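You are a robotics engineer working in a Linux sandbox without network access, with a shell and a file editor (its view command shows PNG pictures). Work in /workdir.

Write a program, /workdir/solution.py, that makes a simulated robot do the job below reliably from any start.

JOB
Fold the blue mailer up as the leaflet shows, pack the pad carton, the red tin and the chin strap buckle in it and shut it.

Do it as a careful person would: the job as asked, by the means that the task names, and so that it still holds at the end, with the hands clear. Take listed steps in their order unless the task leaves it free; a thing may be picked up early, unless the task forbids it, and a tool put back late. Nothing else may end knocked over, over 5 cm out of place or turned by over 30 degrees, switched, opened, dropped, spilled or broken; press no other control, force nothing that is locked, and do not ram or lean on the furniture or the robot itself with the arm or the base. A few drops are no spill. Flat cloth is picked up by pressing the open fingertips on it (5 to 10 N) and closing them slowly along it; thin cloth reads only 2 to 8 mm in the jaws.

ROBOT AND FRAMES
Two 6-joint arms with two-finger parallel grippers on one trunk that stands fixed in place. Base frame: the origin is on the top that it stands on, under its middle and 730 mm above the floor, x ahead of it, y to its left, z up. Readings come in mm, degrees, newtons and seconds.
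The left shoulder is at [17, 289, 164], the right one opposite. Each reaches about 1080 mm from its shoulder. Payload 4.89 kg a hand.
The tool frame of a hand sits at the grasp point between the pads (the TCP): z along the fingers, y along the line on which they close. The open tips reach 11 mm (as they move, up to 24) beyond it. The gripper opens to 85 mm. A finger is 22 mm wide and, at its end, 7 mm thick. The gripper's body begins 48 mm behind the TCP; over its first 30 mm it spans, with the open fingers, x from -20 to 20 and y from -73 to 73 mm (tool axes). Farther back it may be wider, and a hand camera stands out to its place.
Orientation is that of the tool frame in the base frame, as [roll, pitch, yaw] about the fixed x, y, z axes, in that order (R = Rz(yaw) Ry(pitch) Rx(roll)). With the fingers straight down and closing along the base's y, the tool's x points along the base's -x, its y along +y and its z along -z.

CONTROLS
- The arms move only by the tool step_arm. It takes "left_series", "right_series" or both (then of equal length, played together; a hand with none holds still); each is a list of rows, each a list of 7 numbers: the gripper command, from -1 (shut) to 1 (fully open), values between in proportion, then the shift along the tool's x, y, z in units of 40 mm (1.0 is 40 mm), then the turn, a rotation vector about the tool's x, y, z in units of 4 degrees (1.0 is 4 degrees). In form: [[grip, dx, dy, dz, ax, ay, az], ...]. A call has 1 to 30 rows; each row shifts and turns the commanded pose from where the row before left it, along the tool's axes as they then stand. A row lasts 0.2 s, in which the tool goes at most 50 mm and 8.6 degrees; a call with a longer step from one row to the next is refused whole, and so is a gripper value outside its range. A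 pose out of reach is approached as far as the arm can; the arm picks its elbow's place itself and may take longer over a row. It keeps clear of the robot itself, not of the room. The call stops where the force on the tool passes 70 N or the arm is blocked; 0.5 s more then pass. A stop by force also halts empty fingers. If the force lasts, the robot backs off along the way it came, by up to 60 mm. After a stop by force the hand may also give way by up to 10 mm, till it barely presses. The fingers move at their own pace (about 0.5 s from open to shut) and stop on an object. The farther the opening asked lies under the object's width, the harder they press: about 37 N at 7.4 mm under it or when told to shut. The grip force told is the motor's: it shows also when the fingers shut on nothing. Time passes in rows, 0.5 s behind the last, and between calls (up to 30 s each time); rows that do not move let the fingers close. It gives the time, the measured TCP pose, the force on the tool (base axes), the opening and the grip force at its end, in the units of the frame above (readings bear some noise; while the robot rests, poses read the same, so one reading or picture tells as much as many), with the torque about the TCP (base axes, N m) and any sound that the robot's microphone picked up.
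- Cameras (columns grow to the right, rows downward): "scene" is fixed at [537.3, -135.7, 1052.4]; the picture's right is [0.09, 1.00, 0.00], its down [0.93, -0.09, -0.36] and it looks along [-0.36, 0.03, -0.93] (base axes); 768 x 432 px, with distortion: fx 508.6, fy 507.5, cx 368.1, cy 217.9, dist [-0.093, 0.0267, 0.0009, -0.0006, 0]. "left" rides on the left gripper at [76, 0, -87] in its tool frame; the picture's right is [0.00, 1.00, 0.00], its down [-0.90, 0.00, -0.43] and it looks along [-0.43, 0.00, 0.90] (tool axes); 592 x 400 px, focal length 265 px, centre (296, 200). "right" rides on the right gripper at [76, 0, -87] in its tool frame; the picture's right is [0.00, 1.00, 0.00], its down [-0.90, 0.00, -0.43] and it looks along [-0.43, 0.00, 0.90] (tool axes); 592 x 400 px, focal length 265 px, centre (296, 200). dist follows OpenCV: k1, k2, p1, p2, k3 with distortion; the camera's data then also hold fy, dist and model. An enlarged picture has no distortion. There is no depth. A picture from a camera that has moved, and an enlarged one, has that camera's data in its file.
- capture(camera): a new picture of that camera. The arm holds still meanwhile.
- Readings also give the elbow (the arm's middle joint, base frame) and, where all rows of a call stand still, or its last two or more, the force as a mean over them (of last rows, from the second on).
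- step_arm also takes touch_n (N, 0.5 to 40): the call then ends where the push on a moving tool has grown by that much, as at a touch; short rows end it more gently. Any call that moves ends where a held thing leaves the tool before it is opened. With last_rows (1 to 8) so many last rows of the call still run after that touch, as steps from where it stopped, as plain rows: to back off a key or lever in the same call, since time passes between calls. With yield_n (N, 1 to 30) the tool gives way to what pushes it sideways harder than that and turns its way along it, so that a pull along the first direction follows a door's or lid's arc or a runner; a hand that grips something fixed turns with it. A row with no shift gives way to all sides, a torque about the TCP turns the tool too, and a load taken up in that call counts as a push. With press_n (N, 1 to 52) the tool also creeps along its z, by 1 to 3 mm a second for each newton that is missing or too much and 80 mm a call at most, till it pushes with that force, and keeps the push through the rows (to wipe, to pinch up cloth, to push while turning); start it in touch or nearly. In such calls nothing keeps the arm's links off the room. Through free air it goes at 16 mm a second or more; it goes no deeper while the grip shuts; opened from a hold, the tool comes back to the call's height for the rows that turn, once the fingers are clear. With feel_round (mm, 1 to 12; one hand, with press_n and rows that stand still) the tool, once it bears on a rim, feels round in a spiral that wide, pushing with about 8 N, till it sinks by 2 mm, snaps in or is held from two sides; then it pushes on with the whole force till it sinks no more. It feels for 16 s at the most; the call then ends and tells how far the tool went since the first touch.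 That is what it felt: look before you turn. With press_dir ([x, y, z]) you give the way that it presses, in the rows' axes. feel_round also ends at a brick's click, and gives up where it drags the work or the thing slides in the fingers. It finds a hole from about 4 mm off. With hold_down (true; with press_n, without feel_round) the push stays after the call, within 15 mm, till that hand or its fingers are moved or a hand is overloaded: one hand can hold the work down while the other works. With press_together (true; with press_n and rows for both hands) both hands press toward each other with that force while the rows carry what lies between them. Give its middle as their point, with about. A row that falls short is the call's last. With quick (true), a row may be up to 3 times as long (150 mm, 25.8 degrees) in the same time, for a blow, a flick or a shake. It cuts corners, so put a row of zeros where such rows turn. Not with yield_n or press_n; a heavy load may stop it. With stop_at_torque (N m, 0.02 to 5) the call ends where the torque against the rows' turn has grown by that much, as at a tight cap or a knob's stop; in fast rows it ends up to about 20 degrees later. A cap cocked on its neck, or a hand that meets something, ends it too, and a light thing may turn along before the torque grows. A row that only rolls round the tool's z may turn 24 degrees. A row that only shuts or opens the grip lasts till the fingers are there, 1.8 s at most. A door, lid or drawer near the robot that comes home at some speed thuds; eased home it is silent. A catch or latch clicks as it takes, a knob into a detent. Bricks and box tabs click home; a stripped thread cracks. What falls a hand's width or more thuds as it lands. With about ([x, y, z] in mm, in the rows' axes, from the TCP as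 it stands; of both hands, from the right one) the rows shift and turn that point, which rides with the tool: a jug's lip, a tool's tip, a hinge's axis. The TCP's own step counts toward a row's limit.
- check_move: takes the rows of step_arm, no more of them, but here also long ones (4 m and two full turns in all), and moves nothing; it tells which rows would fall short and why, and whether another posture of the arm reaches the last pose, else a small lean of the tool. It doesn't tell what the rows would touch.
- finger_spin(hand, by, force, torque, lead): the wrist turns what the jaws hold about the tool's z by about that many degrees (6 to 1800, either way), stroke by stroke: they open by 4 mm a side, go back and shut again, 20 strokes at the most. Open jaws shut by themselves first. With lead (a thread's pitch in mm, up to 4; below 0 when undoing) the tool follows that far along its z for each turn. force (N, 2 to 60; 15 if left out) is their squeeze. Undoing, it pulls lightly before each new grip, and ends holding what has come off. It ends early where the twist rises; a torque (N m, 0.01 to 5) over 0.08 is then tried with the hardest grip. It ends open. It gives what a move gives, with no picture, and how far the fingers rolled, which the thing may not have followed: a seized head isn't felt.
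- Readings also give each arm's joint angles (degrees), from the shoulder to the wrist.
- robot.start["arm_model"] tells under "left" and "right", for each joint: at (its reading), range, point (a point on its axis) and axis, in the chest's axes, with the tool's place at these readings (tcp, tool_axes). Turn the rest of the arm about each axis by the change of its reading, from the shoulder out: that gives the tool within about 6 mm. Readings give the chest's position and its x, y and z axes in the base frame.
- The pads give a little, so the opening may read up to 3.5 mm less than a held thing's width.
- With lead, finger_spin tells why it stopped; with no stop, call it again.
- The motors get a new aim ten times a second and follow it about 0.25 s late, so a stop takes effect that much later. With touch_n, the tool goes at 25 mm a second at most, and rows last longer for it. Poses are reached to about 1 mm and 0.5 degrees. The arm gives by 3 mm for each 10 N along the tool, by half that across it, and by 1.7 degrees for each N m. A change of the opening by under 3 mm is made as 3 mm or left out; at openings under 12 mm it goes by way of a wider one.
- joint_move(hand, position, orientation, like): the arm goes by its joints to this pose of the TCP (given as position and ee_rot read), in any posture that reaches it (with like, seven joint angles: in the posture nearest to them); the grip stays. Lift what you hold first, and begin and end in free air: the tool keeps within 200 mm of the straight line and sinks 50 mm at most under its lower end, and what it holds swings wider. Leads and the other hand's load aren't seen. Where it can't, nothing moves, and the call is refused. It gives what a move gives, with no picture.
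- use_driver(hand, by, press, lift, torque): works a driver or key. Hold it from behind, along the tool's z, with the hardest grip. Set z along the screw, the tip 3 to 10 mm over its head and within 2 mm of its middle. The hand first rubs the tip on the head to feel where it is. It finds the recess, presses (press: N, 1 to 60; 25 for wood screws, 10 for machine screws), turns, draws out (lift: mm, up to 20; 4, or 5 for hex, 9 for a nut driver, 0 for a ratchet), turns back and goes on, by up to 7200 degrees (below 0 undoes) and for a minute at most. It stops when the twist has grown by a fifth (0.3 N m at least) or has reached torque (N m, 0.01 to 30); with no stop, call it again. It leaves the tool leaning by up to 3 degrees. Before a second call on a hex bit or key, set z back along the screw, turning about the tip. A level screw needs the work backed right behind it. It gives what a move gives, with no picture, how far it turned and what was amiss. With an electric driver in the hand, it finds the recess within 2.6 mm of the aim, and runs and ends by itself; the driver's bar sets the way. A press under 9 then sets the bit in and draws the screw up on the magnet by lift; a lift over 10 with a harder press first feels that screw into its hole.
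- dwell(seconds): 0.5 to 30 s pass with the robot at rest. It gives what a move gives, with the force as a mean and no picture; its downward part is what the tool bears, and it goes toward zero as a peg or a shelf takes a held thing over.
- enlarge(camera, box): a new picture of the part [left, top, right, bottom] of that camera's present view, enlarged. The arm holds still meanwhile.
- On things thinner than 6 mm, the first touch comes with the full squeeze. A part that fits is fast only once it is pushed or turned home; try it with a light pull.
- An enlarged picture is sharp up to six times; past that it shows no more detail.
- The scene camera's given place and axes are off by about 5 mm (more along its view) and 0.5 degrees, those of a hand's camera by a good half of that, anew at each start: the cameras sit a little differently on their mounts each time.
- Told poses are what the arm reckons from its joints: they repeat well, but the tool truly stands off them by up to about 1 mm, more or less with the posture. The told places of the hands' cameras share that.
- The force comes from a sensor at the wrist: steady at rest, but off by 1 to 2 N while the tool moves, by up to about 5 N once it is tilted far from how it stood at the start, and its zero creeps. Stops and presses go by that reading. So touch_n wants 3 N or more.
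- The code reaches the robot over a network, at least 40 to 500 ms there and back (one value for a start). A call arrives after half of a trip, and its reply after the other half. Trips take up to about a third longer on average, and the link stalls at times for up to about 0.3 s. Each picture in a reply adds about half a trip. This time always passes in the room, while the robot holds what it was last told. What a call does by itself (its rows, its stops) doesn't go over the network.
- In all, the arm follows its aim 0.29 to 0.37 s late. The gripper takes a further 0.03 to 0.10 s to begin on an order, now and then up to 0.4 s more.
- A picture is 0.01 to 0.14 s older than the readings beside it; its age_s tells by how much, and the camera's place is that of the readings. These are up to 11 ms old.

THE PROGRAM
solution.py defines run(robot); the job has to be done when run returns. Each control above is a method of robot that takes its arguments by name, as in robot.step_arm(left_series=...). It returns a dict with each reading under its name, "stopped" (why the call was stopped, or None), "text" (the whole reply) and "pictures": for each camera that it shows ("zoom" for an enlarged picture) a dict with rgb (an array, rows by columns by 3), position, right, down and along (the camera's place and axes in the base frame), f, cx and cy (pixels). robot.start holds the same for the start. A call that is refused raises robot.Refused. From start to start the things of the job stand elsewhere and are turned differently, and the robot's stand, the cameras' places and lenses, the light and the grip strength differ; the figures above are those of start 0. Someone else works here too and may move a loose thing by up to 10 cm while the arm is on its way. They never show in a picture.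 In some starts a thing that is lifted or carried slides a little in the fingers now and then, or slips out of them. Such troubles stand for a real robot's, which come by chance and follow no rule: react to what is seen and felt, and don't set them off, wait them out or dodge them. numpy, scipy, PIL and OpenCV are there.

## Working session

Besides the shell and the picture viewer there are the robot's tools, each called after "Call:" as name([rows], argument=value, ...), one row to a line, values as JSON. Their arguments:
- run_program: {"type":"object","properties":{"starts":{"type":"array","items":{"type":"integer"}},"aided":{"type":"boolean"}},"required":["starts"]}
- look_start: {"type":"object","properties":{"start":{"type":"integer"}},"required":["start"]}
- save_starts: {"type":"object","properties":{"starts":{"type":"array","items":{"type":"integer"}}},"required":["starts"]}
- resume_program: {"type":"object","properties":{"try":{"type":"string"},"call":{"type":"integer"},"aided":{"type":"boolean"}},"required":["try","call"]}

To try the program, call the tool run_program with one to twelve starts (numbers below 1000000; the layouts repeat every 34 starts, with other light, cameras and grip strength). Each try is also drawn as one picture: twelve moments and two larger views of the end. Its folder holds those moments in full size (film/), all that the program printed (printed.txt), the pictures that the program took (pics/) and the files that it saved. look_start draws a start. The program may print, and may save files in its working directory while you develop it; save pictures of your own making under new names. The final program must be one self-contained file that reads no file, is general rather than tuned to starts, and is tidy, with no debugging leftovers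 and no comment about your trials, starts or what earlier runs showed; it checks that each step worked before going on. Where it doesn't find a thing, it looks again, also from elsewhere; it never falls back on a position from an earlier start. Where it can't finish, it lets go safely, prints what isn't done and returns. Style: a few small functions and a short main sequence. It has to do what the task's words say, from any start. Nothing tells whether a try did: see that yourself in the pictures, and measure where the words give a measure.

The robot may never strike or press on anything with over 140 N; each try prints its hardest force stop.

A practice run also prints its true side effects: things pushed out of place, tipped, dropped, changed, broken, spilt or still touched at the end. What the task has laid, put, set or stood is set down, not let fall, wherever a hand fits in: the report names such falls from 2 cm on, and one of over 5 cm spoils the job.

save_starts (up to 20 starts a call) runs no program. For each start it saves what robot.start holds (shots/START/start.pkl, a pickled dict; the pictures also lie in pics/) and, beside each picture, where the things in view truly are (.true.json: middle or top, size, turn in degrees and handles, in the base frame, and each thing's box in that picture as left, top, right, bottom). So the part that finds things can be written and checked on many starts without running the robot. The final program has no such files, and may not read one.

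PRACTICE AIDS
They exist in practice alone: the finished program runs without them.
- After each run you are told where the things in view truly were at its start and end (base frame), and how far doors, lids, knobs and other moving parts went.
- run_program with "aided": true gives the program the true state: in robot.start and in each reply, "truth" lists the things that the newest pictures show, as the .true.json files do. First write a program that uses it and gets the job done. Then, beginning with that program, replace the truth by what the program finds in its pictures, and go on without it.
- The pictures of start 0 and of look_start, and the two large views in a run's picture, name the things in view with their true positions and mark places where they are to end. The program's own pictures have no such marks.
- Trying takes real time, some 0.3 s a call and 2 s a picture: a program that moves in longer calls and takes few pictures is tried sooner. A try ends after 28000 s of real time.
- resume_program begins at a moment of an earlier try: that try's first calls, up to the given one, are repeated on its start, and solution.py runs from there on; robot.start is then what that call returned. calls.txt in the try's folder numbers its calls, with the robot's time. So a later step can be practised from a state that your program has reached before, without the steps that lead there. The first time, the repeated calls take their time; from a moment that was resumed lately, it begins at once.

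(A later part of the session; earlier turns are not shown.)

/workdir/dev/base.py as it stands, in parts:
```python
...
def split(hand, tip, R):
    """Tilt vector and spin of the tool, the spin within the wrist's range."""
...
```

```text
truly, at the start (base frame, mm): blue mailer middle [161.0, 23.0, 2.0], turned 84.0 degrees; pad carton middle [20.0, -285.0, 9.0], turned 103.0 degrees; blue mailer inside top [157.0, 23.0, 3.0], turned 84.0 degrees; red tin middle [179.0, 269.0, 9.0], turned 63.0 degrees; chin strap buckle middle [105.0, 258.0, 8.0], turned 74.0 degrees; vice jaw middle [380.0, 602.0, 240.0], slid to -0.0 (shut 0.0, open 80.0); vice screw bar middle [380.0, 528.0, 216.0], turned to -0.0 degrees (shut 0.0, open 200.0); sanding block middle [710.0, 728.0, 185.0], turned -6.0 degrees; left finishing bench drawer middle [671.0, 796.0, 48.0], slid to 0.0 (shut 0.0, open 415.0); blue mailer front wall middle [248.0, 14.0, 2.0], turned to 0.0 degrees (shut 90.0, open 0.0); blue mailer left front ear middle [236.0, -100.0, 2.0], turned to -0.0 degrees (shut 90.0, open 0.0); blue mailer right front ear middle [259.0, 128.0, 2.0], turned to -0.0 degrees (shut 90.0, open 0.0)
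truly, at the end (base frame, mm): blue mailer middle [265.0, -52.0, 2.0], turned -76.0 degrees; pad carton middle [277.0, -102.0, 12.0], turned -162.0 degrees; blue mailer inside top [269.0, -51.0, 3.0], turned -76.0 degrees; red tin middle [273.0, 7.0, 12.0], turned -45.0 degrees; chin strap buckle middle [254.0, -42.0, 11.0], turned 14.0 degrees; blue mailer right wall top middle [286.0, -139.0, 65.0], turned to 87.3 degrees (shut 90.0, open 0.0); vice jaw middle [380.0, 602.0, 240.0], slid to -0.0 (shut 0.0, open 80.0); blue mailer right outer wall middle [287.0, -143.0, 33.0], turned to 89.6 degrees (shut 90.0, open 0.0); blue mailer right lid wing middle [285.0, -131.0, 39.0], turned to 91.2 degrees (shut 90.0, open 0.0); blue mailer right inner wall middle [285.0, -136.0, 34.0], turned to 92.1 degrees (shut 90.0, open 0.0); blue mailer right front ear middle [255.0, -147.0, 32.0], turned to 89.5 degrees (shut 90.0, open 0.0); blue mailer lid middle [265.0, -52.0, 62.0], turned to 91.5 degrees (shut 90.0, open 0.0); blue mailer back wall middle [319.0, -39.0, 33.0], turned to 90.9 degrees (shut 90.0, open 0.0); blue mailer left wall top middle [243.0, 36.0, 65.0], turned to 87.2 degrees (shut 90.0, open 0.0); blue mailer tuck flap middle [212.0, -65.0, 32.0], turned to 88.1 degrees (shut 90.0, open 0.0); blue mailer front wall middle [209.0, -65.0, 33.0], turned to 89.4 degrees (shut 90.0, open 0.0)
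truly, parts that move: vice jaw slides from 0 (shut) to 80 (open) mm: -0 at the start, -0 to -0 on the way, -0 at the end; vice screw bar turns from 0 (shut) to 200 (open) degrees: -0 at the start, -0 to -0 on the way, -0 at the end; left finishing bench drawer slides from 0 (shut) to 415 (open) mm: 0 at the start, 0 to 0 on the way, 0 at the end; blue mailer front wall turns from 90 (shut) to 0 (open) degrees: 0 at the start, 0 to 145.8 on the way, 89.4 at the end; blue mailer left front ear turns from 90 (shut) to 0 (open) degrees: -0 at the start, -25.8 to 144.6 on the way, 89.5 at the end; blue mailer right front ear turns from 90 (shut) to 0 (open) degrees: -0 at the start, -25.8 to 144.7 on the way, 89.5 at the end; blue mailer right outer wall turns from 90 (shut) to 0 (open) degrees: -0 at the start, -0 to 90.4 on the way, 89.6 at the end; blue mailer right wall top turns from 90 (shut) to 0 (open) degrees: 0 at the start, -0.1 to 98.5 on the way, 87.3 at the end
The mailer is folded, packed and shut.

start 438: the program ran to its end; ended at 1048 s after 393 calls; force stops 0; side effects: none; picture: runs/082_start438/film.png
truly, at the start (base frame, mm): blue mailer middle [173.0, 13.0, 2.0], turned 98.0 degrees; pad carton middle [11.0, -234.0, 9.0], turned -52.0 degrees; blue mailer inside top [169.0, 13.0, 3.0], turned 98.0 degrees; red tin middle [277.0, 174.0, 9.0], turned 93.0 degrees; chin strap buckle middle [227.0, 290.0, 8.0], turned -59.0 degrees; vice screw bar middle [380.0, 528.0, 216.0], turned to -0.0 degrees (shut 0.0, open 200.0); vice jaw middle [380.0, 603.0, 240.0], slid to -0.0 (shut 0.0, open 80.0); sanding block middle [710.0, 728.0, 185.0], turned -6.0 degrees; blue mailer left front ear middle [275.0, -89.0, 2.0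], turned to -0.0 degrees (shut 90.0, open 0.0); blue mailer front wall middle [260.0, 25.0, 2.0], turned to 0.0 degrees (shut 90.0, open 0.0); left finishing bench drawer middle [671.0, 796.0, 48.0], slid to 0.0 (shut 0.0, open 415.0)
truly, at the end (base frame, mm): blue mailer middle [257.0, -51.0, 2.0], turned -76.0 degrees; pad carton middle [267.0, -102.0, 12.0], turned 17.0 degrees; blue mailer inside top [261.0, -50.0, 3.0], turned -76.0 degrees; red tin middle [267.0, 7.0, 12.0], turned 36.0 degrees; chin strap buckle middle [248.0, -41.0, 11.0], turned -166.0 degrees; vice screw bar middle [380.0, 528.0, 216.0], turned to -0.0 degrees (shut 0.0, open 200.0); vice jaw middle [380.0, 603.0, 240.0], slid to -0.0 (shut 0.0, open 80.0); blue mailer right wall top middle [278.0, -139.0, 65.0], turned to 87.4 degrees (shut 90.0, open 0.0); blue mailer right outer wall middle [279.0, -142.0, 33.0], turned to 89.6 degrees (shut 90.0, open 0.0); blue mailer right lid wing middle [277.0, -130.0, 39.0], turned to 90.9 degrees (shut 90.0, open 0.0); blue mailer right inner wall middle [277.0, -135.0, 34.0], turned to 92.0 degrees (shut 90.0, open 0.0); blue mailer right front ear middle [247.0, -146.0, 32.0], turned to 89.5 degrees (shut 90.0, open 0.0); blue mailer lid middle [258.0, -51.0, 62.0], turned to 91.5 degrees (shut 90.0, open 0.0); blue mailer back wall middle [311.0, -38.0, 33.0], turned to 90.9 degrees (shut 90.0, open 0.0); blue mailer left wall top middle [236.0, 37.0, 65.0], turned to 89.2 degrees (shut 90.0, open 0.0); blue mailer tuck flap middle [205.0, -64.0, 32.0], turned to 88.1 degrees (shut 90.0, open 0.0)
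truly, parts that move: vice screw bar turns from 0 (shut) to 200 (open) degrees: -0 at the start, -0 to -0 on the way, -0 at the end; vice jaw slides from 0 (shut) to 80 (open) mm: -0 at the start, -0 to -0 on the way, -0 at the end; blue mailer left front ear turns from 90 (shut) to 0 (open) degrees: -0 at the start, -25.5 to 146.4 on the way, 89.5 at the end; blue mailer front wall turns from 90 (shut) to 0 (open) degrees: 0 at the start, 0 to 145.6 on the way, 89.3 at the end; left finishing bench drawer slides from 0 (shut) to 415 (open) mm: 0 at the start, 0 to 0 on the way, 0 at the end; blue mailer right front ear turns from 90 (shut) to 0 (open) degrees: -0 at the start, -25.5 to 144.2 on the way, 89.5 at the end; blue mailer right outer wall turns from 90 (shut) to 0 (open) degrees: -0 at the start, -0 to 90.4 on the way, 89.6 at the end; blue mailer right wall top turns from 90 (shut) to 0 (open) degrees: 0 at the start, 0 to 99 on the way, 87.4 at the end
The mailer is folded, packed and shut.

start 439: the program ran to its end; ended at 1119 s after 422 calls; force stops 0; side effects: none; picture: runs/082_start439/film.png
truly, at the start (base frame, mm): blue mailer middle [280.0, -154.0, 2.0], turned 71.0 degrees; pad carton middle [280.0, -492.0, 9.0], turned -48.0 degrees; blue mailer inside top [276.0, -152.0, 3.0], turned 71.0 degrees; red tin middle [316.0, 119.0, 9.0], turned 178.0 degrees; chin strap buckle middle [149.0, 129.0, 8.0], turned -116.0 degrees; blue mailer right front ear middle [400.0, -74.0, 2.0], turned to -0.0 degrees (shut 90.0, open 0.0); blue mailer right wall top middle [333.0, -3.0, 2.0], turned to 0.0 degrees (shut 90.0, open 0.0); blue mailer right inner wall middle [344.0, 30.0, 2.0], turned to 0.0 degrees (shut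 90.0, open 0.0); blue mailer right outer wall middle [321.0, -36.0, 2.0], turned to -0.0 degrees (shut 90.0, open 0.0); blue mailer front wall middle [362.0, -183.0, 2.0], turned to 0.0 degrees (shut 90.0, open 0.0); blue mailer right back ear middle [236.0, -16.0, 2.0], turned to 0.0 degrees (shut 90.0, open 0.0); blue mailer back wall middle [196.0, -124.0, 2.0], turned to -0.0 degrees (shut 90.0, open 0.0); blue mailer left front ear middle [323.0, -291.0, 2.0], turned to -0.0 degrees (shut 90.0, open 0.0); blue mailer right lid wing middle [150.0, 4.0, 2.0], turned to 0.0 degrees (shut 90.0, open 0.0); blue mailer left outer wall middle [238.0, -271.0, 2.0], turned to -0.0 degrees (shut 90.0, open 0.0)
truly, at the end (base frame, mm): blue mailer middle [309.0, -51.0, 2.0], turned -76.0 degrees; pad carton middle [321.0, -99.0, 12.0], turned 19.0 degrees; blue mailer inside top [312.0, -50.0, 3.0], turned -76.0 degrees; red tin middle [315.0, 9.0, 12.0], turned 26.0 degrees; chin strap buckle middle [299.0, -40.0, 11.0], turned -165.0 degrees; blue mailer right wall top middle [330.0, -138.0, 65.0], turned to 87.3 degrees (shut 90.0, open 0.0); blue mailer right outer wall middle [331.0, -142.0, 33.0], turned to 89.6 degrees (shut 90.0, open 0.0); blue mailer right lid wing middle [329.0, -130.0, 39.0], turned to 90.8 degrees (shut 90.0, open 0.0); blue mailer right inner wall middle [329.0, -135.0, 34.0], turned to 92.1 degrees (shut 90.0, open 0.0); blue mailer right front ear middle [299.0, -146.0, 32.0], turned to 89.5 degrees (shut 90.0, open 0.0); blue mailer lid middle [309.0, -51.0, 62.0], turned to 91.5 degrees (shut 90.0, open 0.0); blue mailer back wall middle [363.0, -37.0, 33.0], turned to 90.9 degrees (shut 90.0, open 0.0); blue mailer left wall top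 middle [287.0, 37.0, 65.0], turned to 86.9 degrees (shut 90.0, open 0.0); blue mailer tuck flap middle [256.0, -64.0, 32.0], turned to 88.1 degrees (shut 90.0, open 0.0); blue mailer front wall middle [253.0, -64.0, 33.0], turned to 89.3 degrees (shut 90.0, open 0.0); blue mailer left outer wall middle [286.0, 40.0, 33.0], turned to 89.6 degrees (shut 90.0, open 0.0)
truly, parts that move: blue mailer right front ear turns from 90 (shut) to 0 (open) degrees: -0 at the start, -27.9 to 146.2 on the way, 89.5 at the end; blue mailer right wall top turns from 90 (shut) to 0 (open) degrees: 0 at the start, 0 to 99.1 on the way, 87.3 at the end; blue mailer right inner wall turns from 90 (shut) to 0 (open) degrees: 0 at the start, 0 to 109.3 on the way, 92.1 at the end; blue mailer right outer wall turns from 90 (shut) to 0 (open) degrees: -0 at the start, -0 to 90.4 on the way, 89.6 at the end; blue mailer front wall turns from 90 (shut) to 0 (open) degrees: 0 at the start, 0 to 146.9 on the way, 89.3 at the end; blue mailer right back ear turns from 90 (shut) to 0 (open) degrees: 0 at the start, -47.5 to 145.9 on the way, 89.5 at the end; blue mailer back wall turns from 90 (shut) to 0 (open) degrees: -0 at the start, -0.2 to 152.9 on the way, 90.9 at the end; blue mailer left front ear turns from 90 (shut) to 0 (open) degrees: -0 at the start, -27.9 to 143.1 on the way, 89.5 at the end
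The mailer is folded, packed and shut.

start 440: the program ran to its end; ended at 1058 s after 457 calls; force stops 0; side effects: none; picture: runs/082_start440/film.png
truly, at the start (base frame, mm): blue mailer middle [287.0, -54.0, 2.0], turned 97.0 degrees; pad carton middle [216.0, -365.0, 9.0], turned -136.0 degrees; blue mailer inside top [283.0, -55.0, 3.0], turned 97.0 degrees; red tin middle [156.0, 158.0, 9.0], turned -5.0 degrees; chin strap buckle middle [2.0, 209.0, 8.0], turned -143.0 degrees; blue mailer right front ear middle [358.0, 71.0, 2.0], turned to -0.0 degrees (shut 90.0, open 0.0); blue mailer front wall middle [374.0, -43.0, 2.0], turned to 0.0 degrees (shut 90.0, open 0.0); vice screw bar middle [430.0, 478.0, 216.0], turned to -0.0 degrees (shut 0.0, open 200.0); blue mailer left front ear middle [387.0, -157.0, 2.0], turned to -0.0 degrees (shut 90.0, open 0.0); blue mailer right outer wall middle [271.0, 70.0, 2.0], turned to -0.0 degrees (shut 90.0, open 0.0); blue mailer right wall top middle [266.0, 104.0, 2.0], turned to 0.0 degrees (shut 90.0, open 0.0); blue mailer right inner wall middle [262.0, 138.0, 2.0], turned to 0.0 degrees (shut 90.0, open 0.0); blue mailer left inner wall middle [311.0, -247.0, 2.0], turned to 0.0 degrees (shut 90.0, open 0.0)
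truly, at the end (base frame, mm): blue mailer middle [310.0, -51.0, 2.0], turned -76.0 degrees; pad carton middle [326.0, -100.0, 12.0], turned 21.0 degrees; blue mailer inside top [314.0, -50.0, 3.0], turned -76.0 degrees; red tin middle [319.0, 11.0, 12.0], turned -124.0 degrees; chin strap buckle middle [299.0, -42.0, 11.0], turned 16.0 degrees; vice screw bar middle [430.0, 478.0, 216.0], turned to -0.0 degrees (shut 0.0, open 200.0); vice jaw middle [430.0, 552.0, 240.0], slid to -0.0 (shut 0.0, open 80.0); blue mailer right wall top middle [331.0, -138.0, 65.0], turned to 87.6 degrees (shut 90.0, open 0.0); blue mailer right outer wall middle [332.0, -142.0, 33.0], turned to 89.6 degrees (shut 90.0, open 0.0); blue mailer right lid wing middle [330.0, -130.0, 39.0], turned to 89.9 degrees (shut 90.0, open 0.0); blue mailer right inner wall middle [330.0, -135.0, 34.0], turned to 91.7 degrees (shut 90.0, open 0.0); blue mailer right front ear middle [300.0, -146.0, 32.0], turned to 89.5 degrees (shut 90.0, open 0.0); blue mailer lid middle [310.0, -51.0, 62.0], turned to 91.5 degrees (shut 90.0, open 0.0); blue mailer left wall top middle [288.0, 37.0, 65.0], turned to 87.7 degrees (shut 90.0, open 0.0); blue mailer back wall middle [364.0, -37.0, 33.0], turned to 90.9 degrees (shut 90.0, open 0.0); blue mailer tuck flap middle [257.0, -64.0, 32.0], turned to 88.1 degrees (shut 90.0, open 0.0)
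truly, parts that move: blue mailer right front ear turns from 90 (shut) to 0 (open) degrees: -0 at the start, -23.5 to 145.1 on the way, 89.5 at the end; blue mailer front wall turns from 90 (shut) to 0 (open) degrees: 0 at the start, 0 to 145 on the way, 89.4 at the end; vice screw bar turns from 0 (shut) to 200 (open) degrees: -0 at the start, -0 to -0 on the way, -0 at the end; blue mailer left front ear turns from 90 (shut) to 0 (open) degrees: -0 at the start, -23.5 to 145.2 on the way, 89.5 at the end; blue mailer right outer wall turns from 90 (shut) to 0 (open) degrees: -0 at the start, -0 to 90.4 on the way, 89.6 at the end; blue mailer right wall top turns from 90 (shut) to 0 (open) degrees: 0 at the start, 0 to 98.4 on the way, 87.6 at the end; blue mailer right inner wall turns from 90 (shut) to 0 (open) degrees: 0 at the start, 0 to 109.9 on the way, 91.7 at the end; blue mailer left inner wall turns from 90 (shut) to 0 (open) degrees: 0 at the start, 0 to 107.4 on the way, 91.6 at the end
The mailer is folded, packed and shut.

start 441: the program ran to its end; ended at 977 s after 425 calls; force stops 0; side effects: none; picture: runs/082_start441/film.png
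truly, at the start (base frame, mm): blue mailer middle [207.0, -77.0, 2.0], turned 126.0 degrees; pad carton middle [264.0, -371.0, 9.0], turned -43.0 degrees; blue mailer inside top [204.0, -80.0, 3.0], turned 126.0 degrees; red tin middle [204.0, 171.0, 9.0], turned -177.0 degrees; chin strap buckle middle [200.0, 266.0, 8.0], turned 75.0 degrees; vice screw bar middle [430.0, 428.0, 216.0], turned to -0.0 degrees (shut 0.0, open 200.0); vice jaw middle [430.0, 503.0, 240.0], slid to -0.0 (shut 0.0, open 80.0); blue mailer left inner wall middle [321.0, -234.0, 2.0], turned to 0.0 degrees (shut 90.0, open 0.0); blue mailer front wall middle [278.0, -26.0, 2.0], turned to 0.0 degrees (shut 90.0, open 0.0); blue mailer left front ear middle [345.0, -120.0, 2.0], turned to -0.0 degrees (shut 90.0, open 0.0)
truly, at the end (base frame, mm): blue mailer middle [311.0, -49.0, 2.0], turned -76.0 degrees; pad carton middle [328.0, -95.0, 12.0], turned -158.0 degrees; blue mailer inside top [315.0, -49.0, 3.0], turned -76.0 degrees; red tin middle [319.0, 10.0, 12.0], turned 24.0 degrees; chin strap buckle middle [301.0, -40.0, 11.0], turned 15.0 degrees; vice jaw middle [430.0, 503.0, 240.0], slid to -0.0 (shut 0.0, open 80.0); blue mailer right wall top middle [333.0, -137.0, 65.0], turned to 86.3 degrees (shut 90.0, open 0.0); blue mailer right outer wall middle [334.0, -140.0, 33.0], turned to 89.6 degrees (shut 90.0, open 0.0); blue mailer right lid wing middle [332.0, -128.0, 39.0], turned to 90.7 degrees (shut 90.0, open 0.0); blue mailer right inner wall middle [332.0, -133.0, 34.0], turned to 93.0 degrees (shut 90.0, open 0.0); blue mailer right front ear middle [302.0, -145.0, 32.0], turned to 89.5 degrees (shut 90.0, open 0.0); blue mailer lid middle [312.0, -49.0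, 62.0], turned to 91.5 degrees (shut 90.0, open 0.0); blue mailer left wall top middle [289.0, 38.0, 65.0], turned to 86.2 degrees (shut 90.0, open 0.0); blue mailer back wall middle [365.0, -36.0, 33.0], turned to 90.9 degrees (shut 90.0, open 0.0); blue mailer tuck flap middle [259.0, -62.0, 32.0], turned to 88.1 degrees (shut 90.0, open 0.0); blue mailer front wall middle [256.0, -63.0, 33.0], turned to 89.3 degrees (shut 90.0, open 0.0)
truly, parts that move: vice screw bar turns from 0 (shut) to 200 (open) degrees: -0 at the start, -0 to -0 on the way, -0 at the end; vice jaw slides from 0 (shut) to 80 (open) mm: -0 at the start, -0 to -0 on the way, -0 at the end; blue mailer left inner wall turns from 90 (shut) to 0 (open) degrees: 0 at the start, 0 to 107.7 on the way, 93.2 at the end; blue mailer front wall turns from 90 (shut) to 0 (open) degrees: 0 at the start, 0 to 144.8 on the way, 89.3 at the end; blue mailer left front ear turns from 90 (shut) to 0 (open) degrees: -0 at the start, -23 to 143 on the way, 89.5 at the end; blue mailer left wall top turns from 90 (shut) to 0 (open) degrees: 0 at the start, -0.7 to 99.5 on the way, 86.2 at the end; blue mailer left outer wall turns from 90 (shut) to 0 (open) degrees: -0 at the start, -0 to 90.4 on the way, 89.6 at the end; blue mailer right front ear turns from 90 (shut) to 0 (open) degrees: -0 at the start, -23 to 143 on the way, 89.5 at the end
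The mailer is folded, packed and shut.

start 442: the program ran to its end; ended at 966 s after 424 calls; force stops 0; side effects: none; picture: runs/082_start442/film.png
truly, at the start (base frame, mm): blue mailer middle [175.0, -87.0, 2.0], turned 60.0 degrees; pad carton middle [214.0, -429.0, 9.0], turned 128.0 degrees; blue mailer inside top [171.0, -85.0, 3.0], turned 60.0 degrees; red tin middle [255.0, 253.0, 9.0], turned 139.0 degrees; chin strap buckle middle [161.0, 295.0, 8.0], turned -29.0 degrees; vice screw bar middle [380.0, 428.0, 216.0], turned to -0.0 degrees (shut 0.0, open 200.0); vice jaw middle [380.0, 503.0, 240.0], slid to -0.0 (shut 0.0, open 80.0); blue mailer right inner wall middle [272.0, 81.0, 2.0], turned to 0.0 degrees (shut 90.0, open 0.0); blue mailer right front ear middle [307.0, -31.0, 2.0], turned to -0.0 degrees (shut 90.0, open 0.0)
truly, at the end (base frame, mm): blue mailer middle [262.0, -51.0, 2.0], turned -76.0 degrees; pad carton middle [274.0, -101.0, 12.0], turned 19.0 degrees; blue mailer inside top [266.0, -50.0, 3.0], turned -76.0 degrees; red tin middle [268.0, 8.0, 12.0], turned -53.0 degrees; chin strap buckle middle [251.0, -41.0, 11.0], turned -166.0 degrees; vice screw bar middle [380.0, 428.0, 216.0], turned to -0.0 degrees (shut 0.0, open 200.0); vice jaw middle [380.0, 503.0, 240.0], slid to -0.0 (shut 0.0, open 80.0); blue mailer right wall top middle [284.0, -138.0, 65.0], turned to 89.2 degrees (shut 90.0, open 0.0); blue mailer right outer wall middle [284.0, -141.0, 33.0], turned to 89.6 degrees (shut 90.0, open 0.0); blue mailer right lid wing middle [283.0, -130.0, 39.0], turned to 90.0 degrees (shut 90.0, open 0.0); blue mailer right inner wall middle [283.0, -134.0, 34.0], turned to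 90.1 degrees (shut 90.0, open 0.0); blue mailer right front ear middle [253.0, -146.0, 32.0], turned to 89.5 degrees (shut 90.0, open 0.0); blue mailer lid middle [262.0, -50.0, 62.0], turned to 91.5 degrees (shut 90.0, open 0.0); blue mailer back wall middle [316.0, -37.0, 33.0], turned to 90.9 degrees (shut 90.0, open 0.0); blue mailer left wall top middle [240.0, 37.0, 65.0], turned to 87.3 degrees (shut 90.0, open 0.0); blue mailer tuck flap middle [210.0, -64.0, 32.0], turned to 88.1 degrees (shut 90.0, open 0.0)
truly, parts that move: vice screw bar turns from 0 (shut) to 200 (open) degrees: -0 at the start, -0 to -0 on the way, -0 at the end; vice jaw slides from 0 (shut) to 80 (open) mm: -0 at the start, -0 to -0 on the way, -0 at the end; blue mailer right inner wall turns from 90 (shut) to 0 (open) degrees: 0 at the start, 0 to 102.4 on the way, 90.1 at the end; blue mailer right front ear turns from 90 (shut) to 0 (open) degrees: -0 at the start, -27 to 143.4 on the way, 89.5 at the end; blue mailer right wall top turns from 90 (shut) to 0 (open) degrees: 0 at the start, 0 to 98.9 on the way, 89.2 at the end; blue mailer right outer wall turns from 90 (shut) to 0 (open) degrees: -0 at the start, -0 to 90.4 on the way, 89.6 at the end; blue mailer right back ear turns from 90 (shut) to 0 (open) degrees: 0 at the start, -37.4 to 145.4 on the way, 89.5 at the end; blue mailer right lid wing turns from 90 (shut) to 0 (open) degrees: 0 at the start, -0.8 to 156 on the way, 90 at the end
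The mailer is folded, packed and shut.
```

```bash
cd /workdir; ls runs/082_start424/film; cat > dev/ends.py <<'EOF'
import sys,glob
from PIL import Image,ImageDraw
rs=sorted(glob.glob(f'/workdir/runs/{sys.argv[1]}_*'))
W,H=400,300
o=Image.new('RGB',(W*4,H*((len(rs)+3)//4)))
for i,r in enumerate(rs):
    f=sorted(glob.glob(r+'/pics/*_right.png')+glob.glob(r+'/pics/*_left.png'))[-1]
    im=Image.open(f).convert('RGB').crop((96,0,496,300)); ImageDraw.Draw(im).text((4,4),r.split('_')[-1],fill='yellow')
    o.paste(im,(W*(i%4),H*(i//4)))
o.save('/workdir/tmp/ends.png')
EOF
python3 dev/ends.py 082; cat runs/082_*/printed.txt | sort | uniq -c
```

```text
00_0s.png
01_46s.png
02_75s.png
03_128s.png
04_188s.png
05_238s.png
06_334s.png
07_415s.png
08_574s.png
09_790s.png
10_877s.png
11_1013s.png
     12 The mailer is folded, packed and shut.
```

View /workdir/tmp/ends.png

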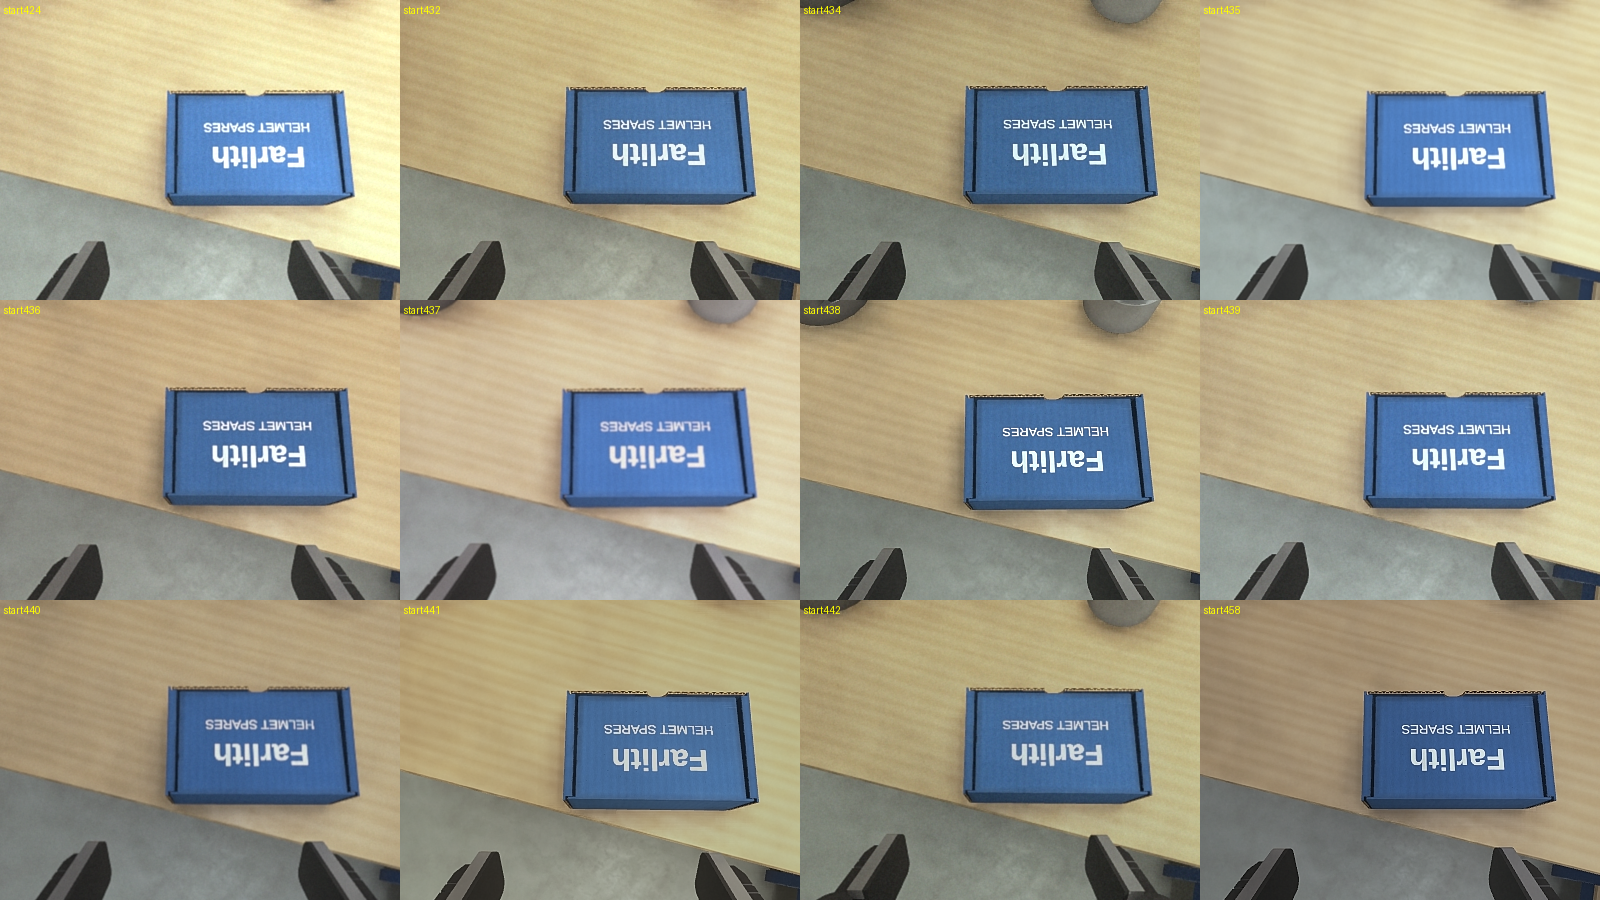

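View /workdir/runs/082_start424/film.png

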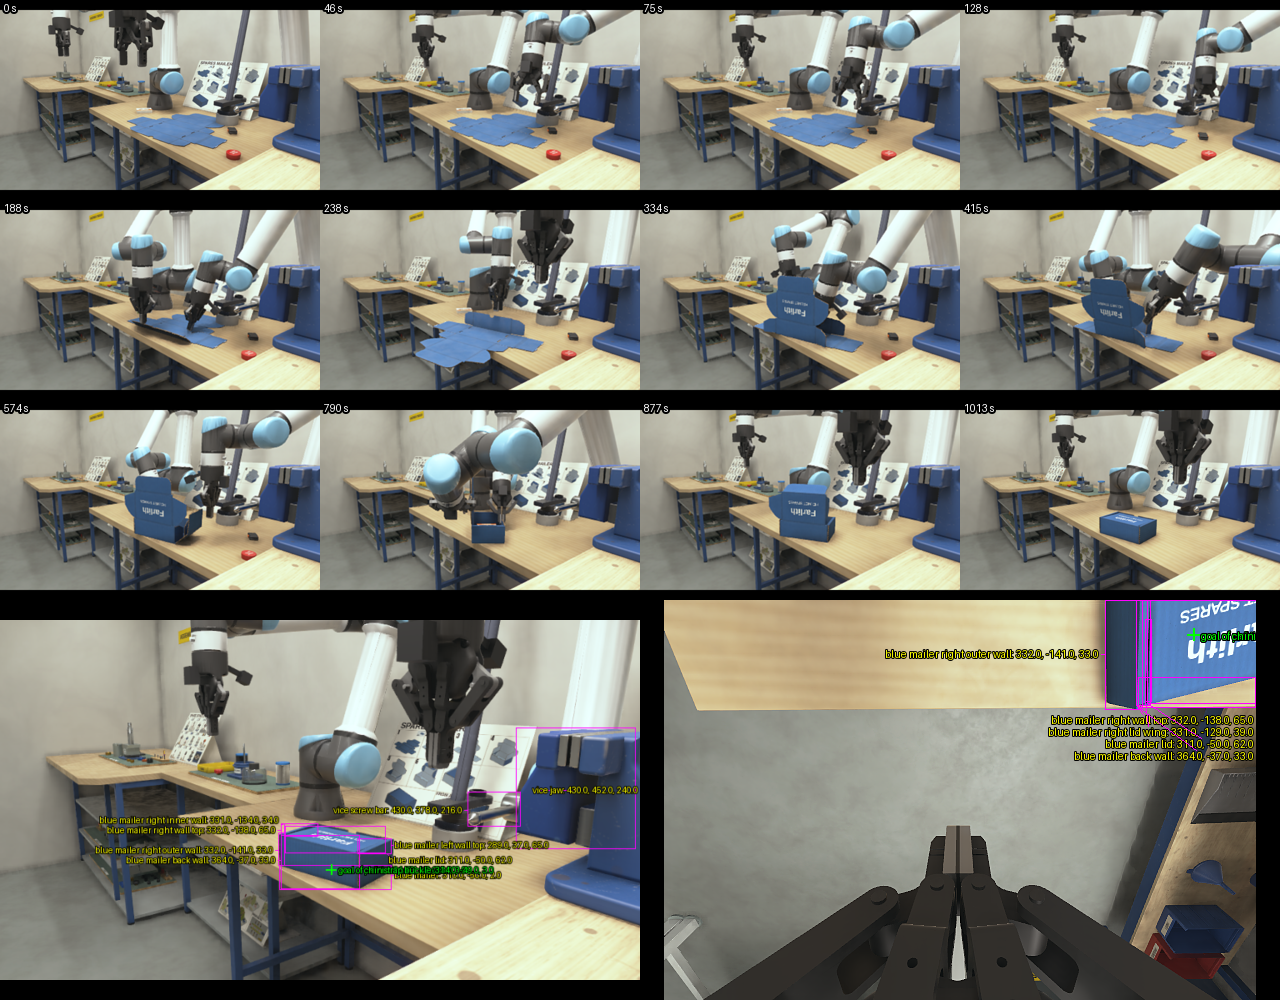

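Call:
run_program(starts=[443,444,445,446,447,448,449,450,451,452,453,454])

```text
start 443: the program ran to its end; ended at 1072 s after 435 calls; force stops 0; side effects: none; picture: runs/083_start443/film.png
truly, at the start (base frame, mm): blue mailer middle [194.0, -32.0, 2.0], turned 75.0 degrees; pad carton middle [13.0, -264.0, 9.0], turned -53.0 degrees; blue mailer inside top [191.0, -31.0, 3.0], turned 75.0 degrees; red tin middle [192.0, 347.0, 9.0], turned 174.0 degrees; chin strap buckle middle [277.0, 378.0, 8.0], turned 140.0 degrees; vice screw bar middle [380.0, 528.0, 216.0], turned to -0.0 degrees (shut 0.0, open 200.0); sanding block middle [710.0, 728.0, 185.0], turned -6.0 degrees; blue mailer right front ear middle [308.0, 56.0, 2.0], turned to -0.0 degrees (shut 90.0, open 0.0); blue mailer front wall middle [279.0, -55.0, 2.0], turned to 0.0 degrees (shut 90.0, open 0.0)
truly, at the end (base frame, mm): blue mailer middle [259.0, -51.0, 2.0], turned -76.0 degrees; pad carton middle [269.0, -102.0, 12.0], turned 19.0 degrees; blue mailer inside top [263.0, -50.0, 3.0], turned -76.0 degrees; red tin middle [266.0, 9.0, 12.0], turned -38.0 degrees; chin strap buckle middle [248.0, -41.0, 11.0], turned 14.0 degrees; vice screw bar middle [380.0, 528.0, 216.0], turned to -0.0 degrees (shut 0.0, open 200.0); vice jaw middle [380.0, 603.0, 240.0], slid to -0.0 (shut 0.0, open 80.0); blue mailer right wall top middle [280.0, -139.0, 65.0], turned to 87.3 degrees (shut 90.0, open 0.0); blue mailer right outer wall middle [281.0, -142.0, 33.0], turned to 89.6 degrees (shut 90.0, open 0.0); blue mailer right lid wing middle [280.0, -131.0, 39.0], turned to 89.1 degrees (shut 90.0, open 0.0); blue mailer right inner wall middle [279.0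, -135.0, 34.0], turned to 92.1 degrees (shut 90.0, open 0.0); blue mailer right front ear middle [249.0, -146.0, 32.0], turned to 89.5 degrees (shut 90.0, open 0.0); blue mailer lid middle [259.0, -51.0, 62.0], turned to 91.5 degrees (shut 90.0, open 0.0); blue mailer back wall middle [313.0, -38.0, 33.0], turned to 90.9 degrees (shut 90.0, open 0.0); blue mailer left wall top middle [238.0, 37.0, 65.0], turned to 87.4 degrees (shut 90.0, open 0.0); blue mailer tuck flap middle [207.0, -64.0, 32.0], turned to 88.1 degrees (shut 90.0, open 0.0)
truly, parts that move: vice screw bar turns from 0 (shut) to 200 (open) degrees: -0 at the start, -0 to -0 on the way, -0 at the end; blue mailer right front ear turns from 90 (shut) to 0 (open) degrees: -0 at the start, -26.9 to 144.2 on the way, 89.5 at the end; blue mailer front wall turns from 90 (shut) to 0 (open) degrees: 0 at the start, 0 to 146.2 on the way, 89.4 at the end; blue mailer right inner wall turns from 90 (shut) to 0 (open) degrees: 0 at the start, 0 to 109.8 on the way, 92.1 at the end; blue mailer right wall top turns from 90 (shut) to 0 (open) degrees: 0 at the start, 0 to 98.9 on the way, 87.3 at the end; blue mailer left front ear turns from 90 (shut) to 0 (open) degrees: -0 at the start, -26.9 to 144.7 on the way, 89.5 at the end; blue mailer right outer wall turns from 90 (shut) to 0 (open) degrees: -0 at the start, -0 to 90.4 on the way, 89.6 at the end; blue mailer right back ear turns from 90 (shut) to 0 (open) degrees: 0 at the start, -42.7 to 144.8 on the way, 89.5 at the end
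The mailer is folded, packed and shut.

start 444: the program ran to its end; ended at 1148 s after 437 calls; force stops 0; side effects: none; picture: runs/083_start444/film.png
truly, at the start (base frame, mm): blue mailer middle [228.0, -16.0, 2.0], turned 87.0 degrees; pad carton middle [262.0, -329.0, 9.0], turned -100.0 degrees; blue mailer inside top [224.0, -16.0, 3.0], turned 87.0 degrees; red tin middle [214.0, 319.0, 9.0], turned 8.0 degrees; chin strap buckle middle [90.0, 266.0, 8.0], turned 80.0 degrees; vice screw bar middle [430.0, 478.0, 216.0], turned to -0.0 degrees (shut 0.0, open 200.0); vice jaw middle [430.0, 553.0, 240.0], slid to -0.0 (shut 0.0, open 80.0); blue mailer left front ear middle [309.0, -135.0, 2.0], turned to -0.0 degrees (shut 90.0, open 0.0); blue mailer front wall middle [315.0, -20.0, 2.0], turned to 0.0 degrees (shut 90.0, open 0.0); blue mailer right front ear middle [319.0, 95.0, 2.0], turned to -0.0 degrees (shut 90.0, open 0.0)
truly, at the end (base frame, mm): blue mailer middle [312.0, -52.0, 2.0], turned -76.0 degrees; pad carton middle [326.0, -101.0, 12.0], turned 20.0 degrees; blue mailer inside top [316.0, -51.0, 3.0], turned -76.0 degrees; red tin middle [319.0, 9.0, 12.0], turned -118.0 degrees; chin strap buckle middle [299.0, -43.0, 11.0], turned -164.0 degrees; vice screw bar middle [430.0, 478.0, 216.0], turned to -0.0 degrees (shut 0.0, open 200.0); vice jaw middle [430.0, 553.0, 240.0], slid to -0.0 (shut 0.0, open 80.0); blue mailer right wall top middle [333.0, -139.0, 65.0], turned to 90.7 degrees (shut 90.0, open 0.0); blue mailer right outer wall middle [334.0, -143.0, 33.0], turned to 89.6 degrees (shut 90.0, open 0.0); blue mailer right lid wing middle [333.0, -131.0, 39.0], turned to 90.5 degrees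 (shut 90.0, open 0.0); blue mailer right inner wall middle [332.0, -136.0, 33.0], turned to 88.7 degrees (shut 90.0, open 0.0); blue mailer right front ear middle [303.0, -147.0, 32.0], turned to 89.5 degrees (shut 90.0, open 0.0); blue mailer lid middle [312.0, -52.0, 62.0], turned to 91.5 degrees (shut 90.0, open 0.0); blue mailer back wall middle [366.0, -38.0, 33.0], turned to 90.9 degrees (shut 90.0, open 0.0); blue mailer left wall top middle [290.0, 36.0, 65.0], turned to 88.4 degrees (shut 90.0, open 0.0); blue mailer tuck flap middle [259.0, -65.0, 32.0], turned to 88.1 degrees (shut 90.0, open 0.0)
truly, parts that move: vice screw bar turns from 0 (shut) to 200 (open) degrees: -0 at the start, -0 to -0 on the way, -0 at the end; vice jaw slides from 0 (shut) to 80 (open) mm: -0 at the start, -0 to -0 on the way, -0 at the end; blue mailer left front ear turns from 90 (shut) to 0 (open) degrees: -0 at the start, -24.6 to 145.2 on the way, 89.5 at the end; blue mailer front wall turns from 90 (shut) to 0 (open) degrees: 0 at the start, 0 to 145.4 on the way, 89.4 at the end; blue mailer right front ear turns from 90 (shut) to 0 (open) degrees: -0 at the start, -24.6 to 146.2 on the way, 89.5 at the end; blue mailer right inner wall turns from 90 (shut) to 0 (open) degrees: 0 at the start, 0 to 109.6 on the way, 88.7 at the end; blue mailer right wall top turns from 90 (shut) to 0 (open) degrees: 0 at the start, 0 to 98.6 on the way, 90.7 at the end; blue mailer right outer wall turns from 90 (shut) to 0 (open) degrees: -0 at the start, -0 to 90.4 on the way, 89.6 at the end
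The mailer is folded, packed and shut.

start 445: the program ran to its end; ended at 1077 s after 426 calls; force stops 0; side effects: none; picture: runs/083_start445/film.png
truly, at the start (base frame, mm): blue mailer middle [253.0, -30.0, 2.0], turned 91.0 degrees; pad carton middle [-5.0, -256.0, 9.0], turned 95.0 degrees; blue mailer inside top [249.0, -30.0, 3.0], turned 91.0 degrees; red tin middle [170.0, 230.0, 9.0], turned -98.0 degrees; chin strap buckle middle [241.0, 331.0, 8.0], turned -136.0 degrees; vice screw bar middle [380.0, 528.0, 216.0], turned to -0.0 degrees (shut 0.0, open 200.0); vice jaw middle [380.0, 603.0, 240.0], slid to -0.0 (shut 0.0, open 80.0); blue mailer left front ear middle [342.0, -143.0, 2.0], turned to -0.0 degrees (shut 90.0, open 0.0); blue mailer front wall middle [341.0, -28.0, 2.0], turned to -0.0 degrees (shut 90.0, open 0.0); blue mailer left outer wall middle [256.0, -155.0, 2.0], turned to -0.0 degrees (shut 90.0, open 0.0); blue mailer left wall top middle [257.0, -190.0, 2.0], turned to 0.0 degrees (shut 90.0, open 0.0); blue mailer left inner wall middle [258.0, -224.0, 2.0], turned to 0.0 degrees (shut 90.0, open 0.0); blue mailer right front ear middle [337.0, 87.0, 2.0], turned to -0.0 degrees (shut 90.0, open 0.0); sanding block middle [710.0, 728.0, 185.0], turned -6.0 degrees
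truly, at the end (base frame, mm): blue mailer middle [260.0, -50.0, 2.0], turned -76.0 degrees; pad carton middle [273.0, -100.0, 12.0], turned -162.0 degrees; blue mailer inside top [264.0, -49.0, 3.0], turned -76.0 degrees; red tin middle [270.0, 9.0, 12.0], turned -161.0 degrees; chin strap buckle middle [249.0, -41.0, 11.0], turned 14.0 degrees; vice screw bar middle [380.0, 528.0, 216.0], turned to -0.0 degrees (shut 0.0, open 200.0); vice jaw middle [380.0, 603.0, 240.0], slid to -0.0 (shut 0.0, open 80.0); blue mailer right wall top middle [282.0, -137.0, 65.0], turned to 85.1 degrees (shut 90.0, open 0.0); blue mailer right outer wall middle [283.0, -141.0, 33.0], turned to 89.6 degrees (shut 90.0, open 0.0); blue mailer right lid wing middle [281.0, -129.0, 39.0], turned to 90.1 degrees (shut 90.0, open 0.0); blue mailer right inner wall middle [281.0, -134.0, 34.0], turned to 94.2 degrees (shut 90.0, open 0.0); blue mailer right front ear middle [251.0, -145.0, 32.0], turned to 89.5 degrees (shut 90.0, open 0.0); blue mailer lid middle [261.0, -50.0, 62.0], turned to 91.5 degrees (shut 90.0, open 0.0); blue mailer back wall middle [315.0, -36.0, 33.0], turned to 90.9 degrees (shut 90.0, open 0.0); blue mailer left wall top middle [238.0, 38.0, 65.0], turned to 87.4 degrees (shut 90.0, open 0.0); blue mailer tuck flap middle [208.0, -63.0, 32.0], turned to 88.1 degrees (shut 90.0, open 0.0)
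truly, parts that move: vice screw bar turns from 0 (shut) to 200 (open) degrees: -0 at the start, -0 to -0 on the way, -0 at the end; vice jaw slides from 0 (shut) to 80 (open) mm: -0 at the start, -0 to -0 on the way, -0 at the end; blue mailer left front ear turns from 90 (shut) to 0 (open) degrees: -0 at the start, -25.5 to 145.1 on the way, 89.5 at the end; blue mailer front wall turns from 90 (shut) to 0 (open) degrees: -0 at the start, -0 to 145.7 on the way, 89.4 at the end; blue mailer left outer wall turns from 90 (shut) to 0 (open) degrees: -0 at the start, -0 to 90.4 on the way, 89.6 at the end; blue mailer left wall top turns from 90 (shut) to 0 (open) degrees: 0 at the start, -0.7 to 99.5 on the way, 87.4 at the end; blue mailer left inner wall turns from 90 (shut) to 0 (open) degrees: 0 at the start, 0 to 109.9 on the way, 91.9 at the end; blue mailer right front ear turns from 90 (shut) to 0 (open) degrees: -0 at the start, -25.5 to 144.5 on the way, 89.5 at the end
The mailer is folded, packed and shut.

start 446: the program ran to its end; ended at 956 s after 394 calls; force stops 0; side effects: none; picture: runs/083_start446/film.png
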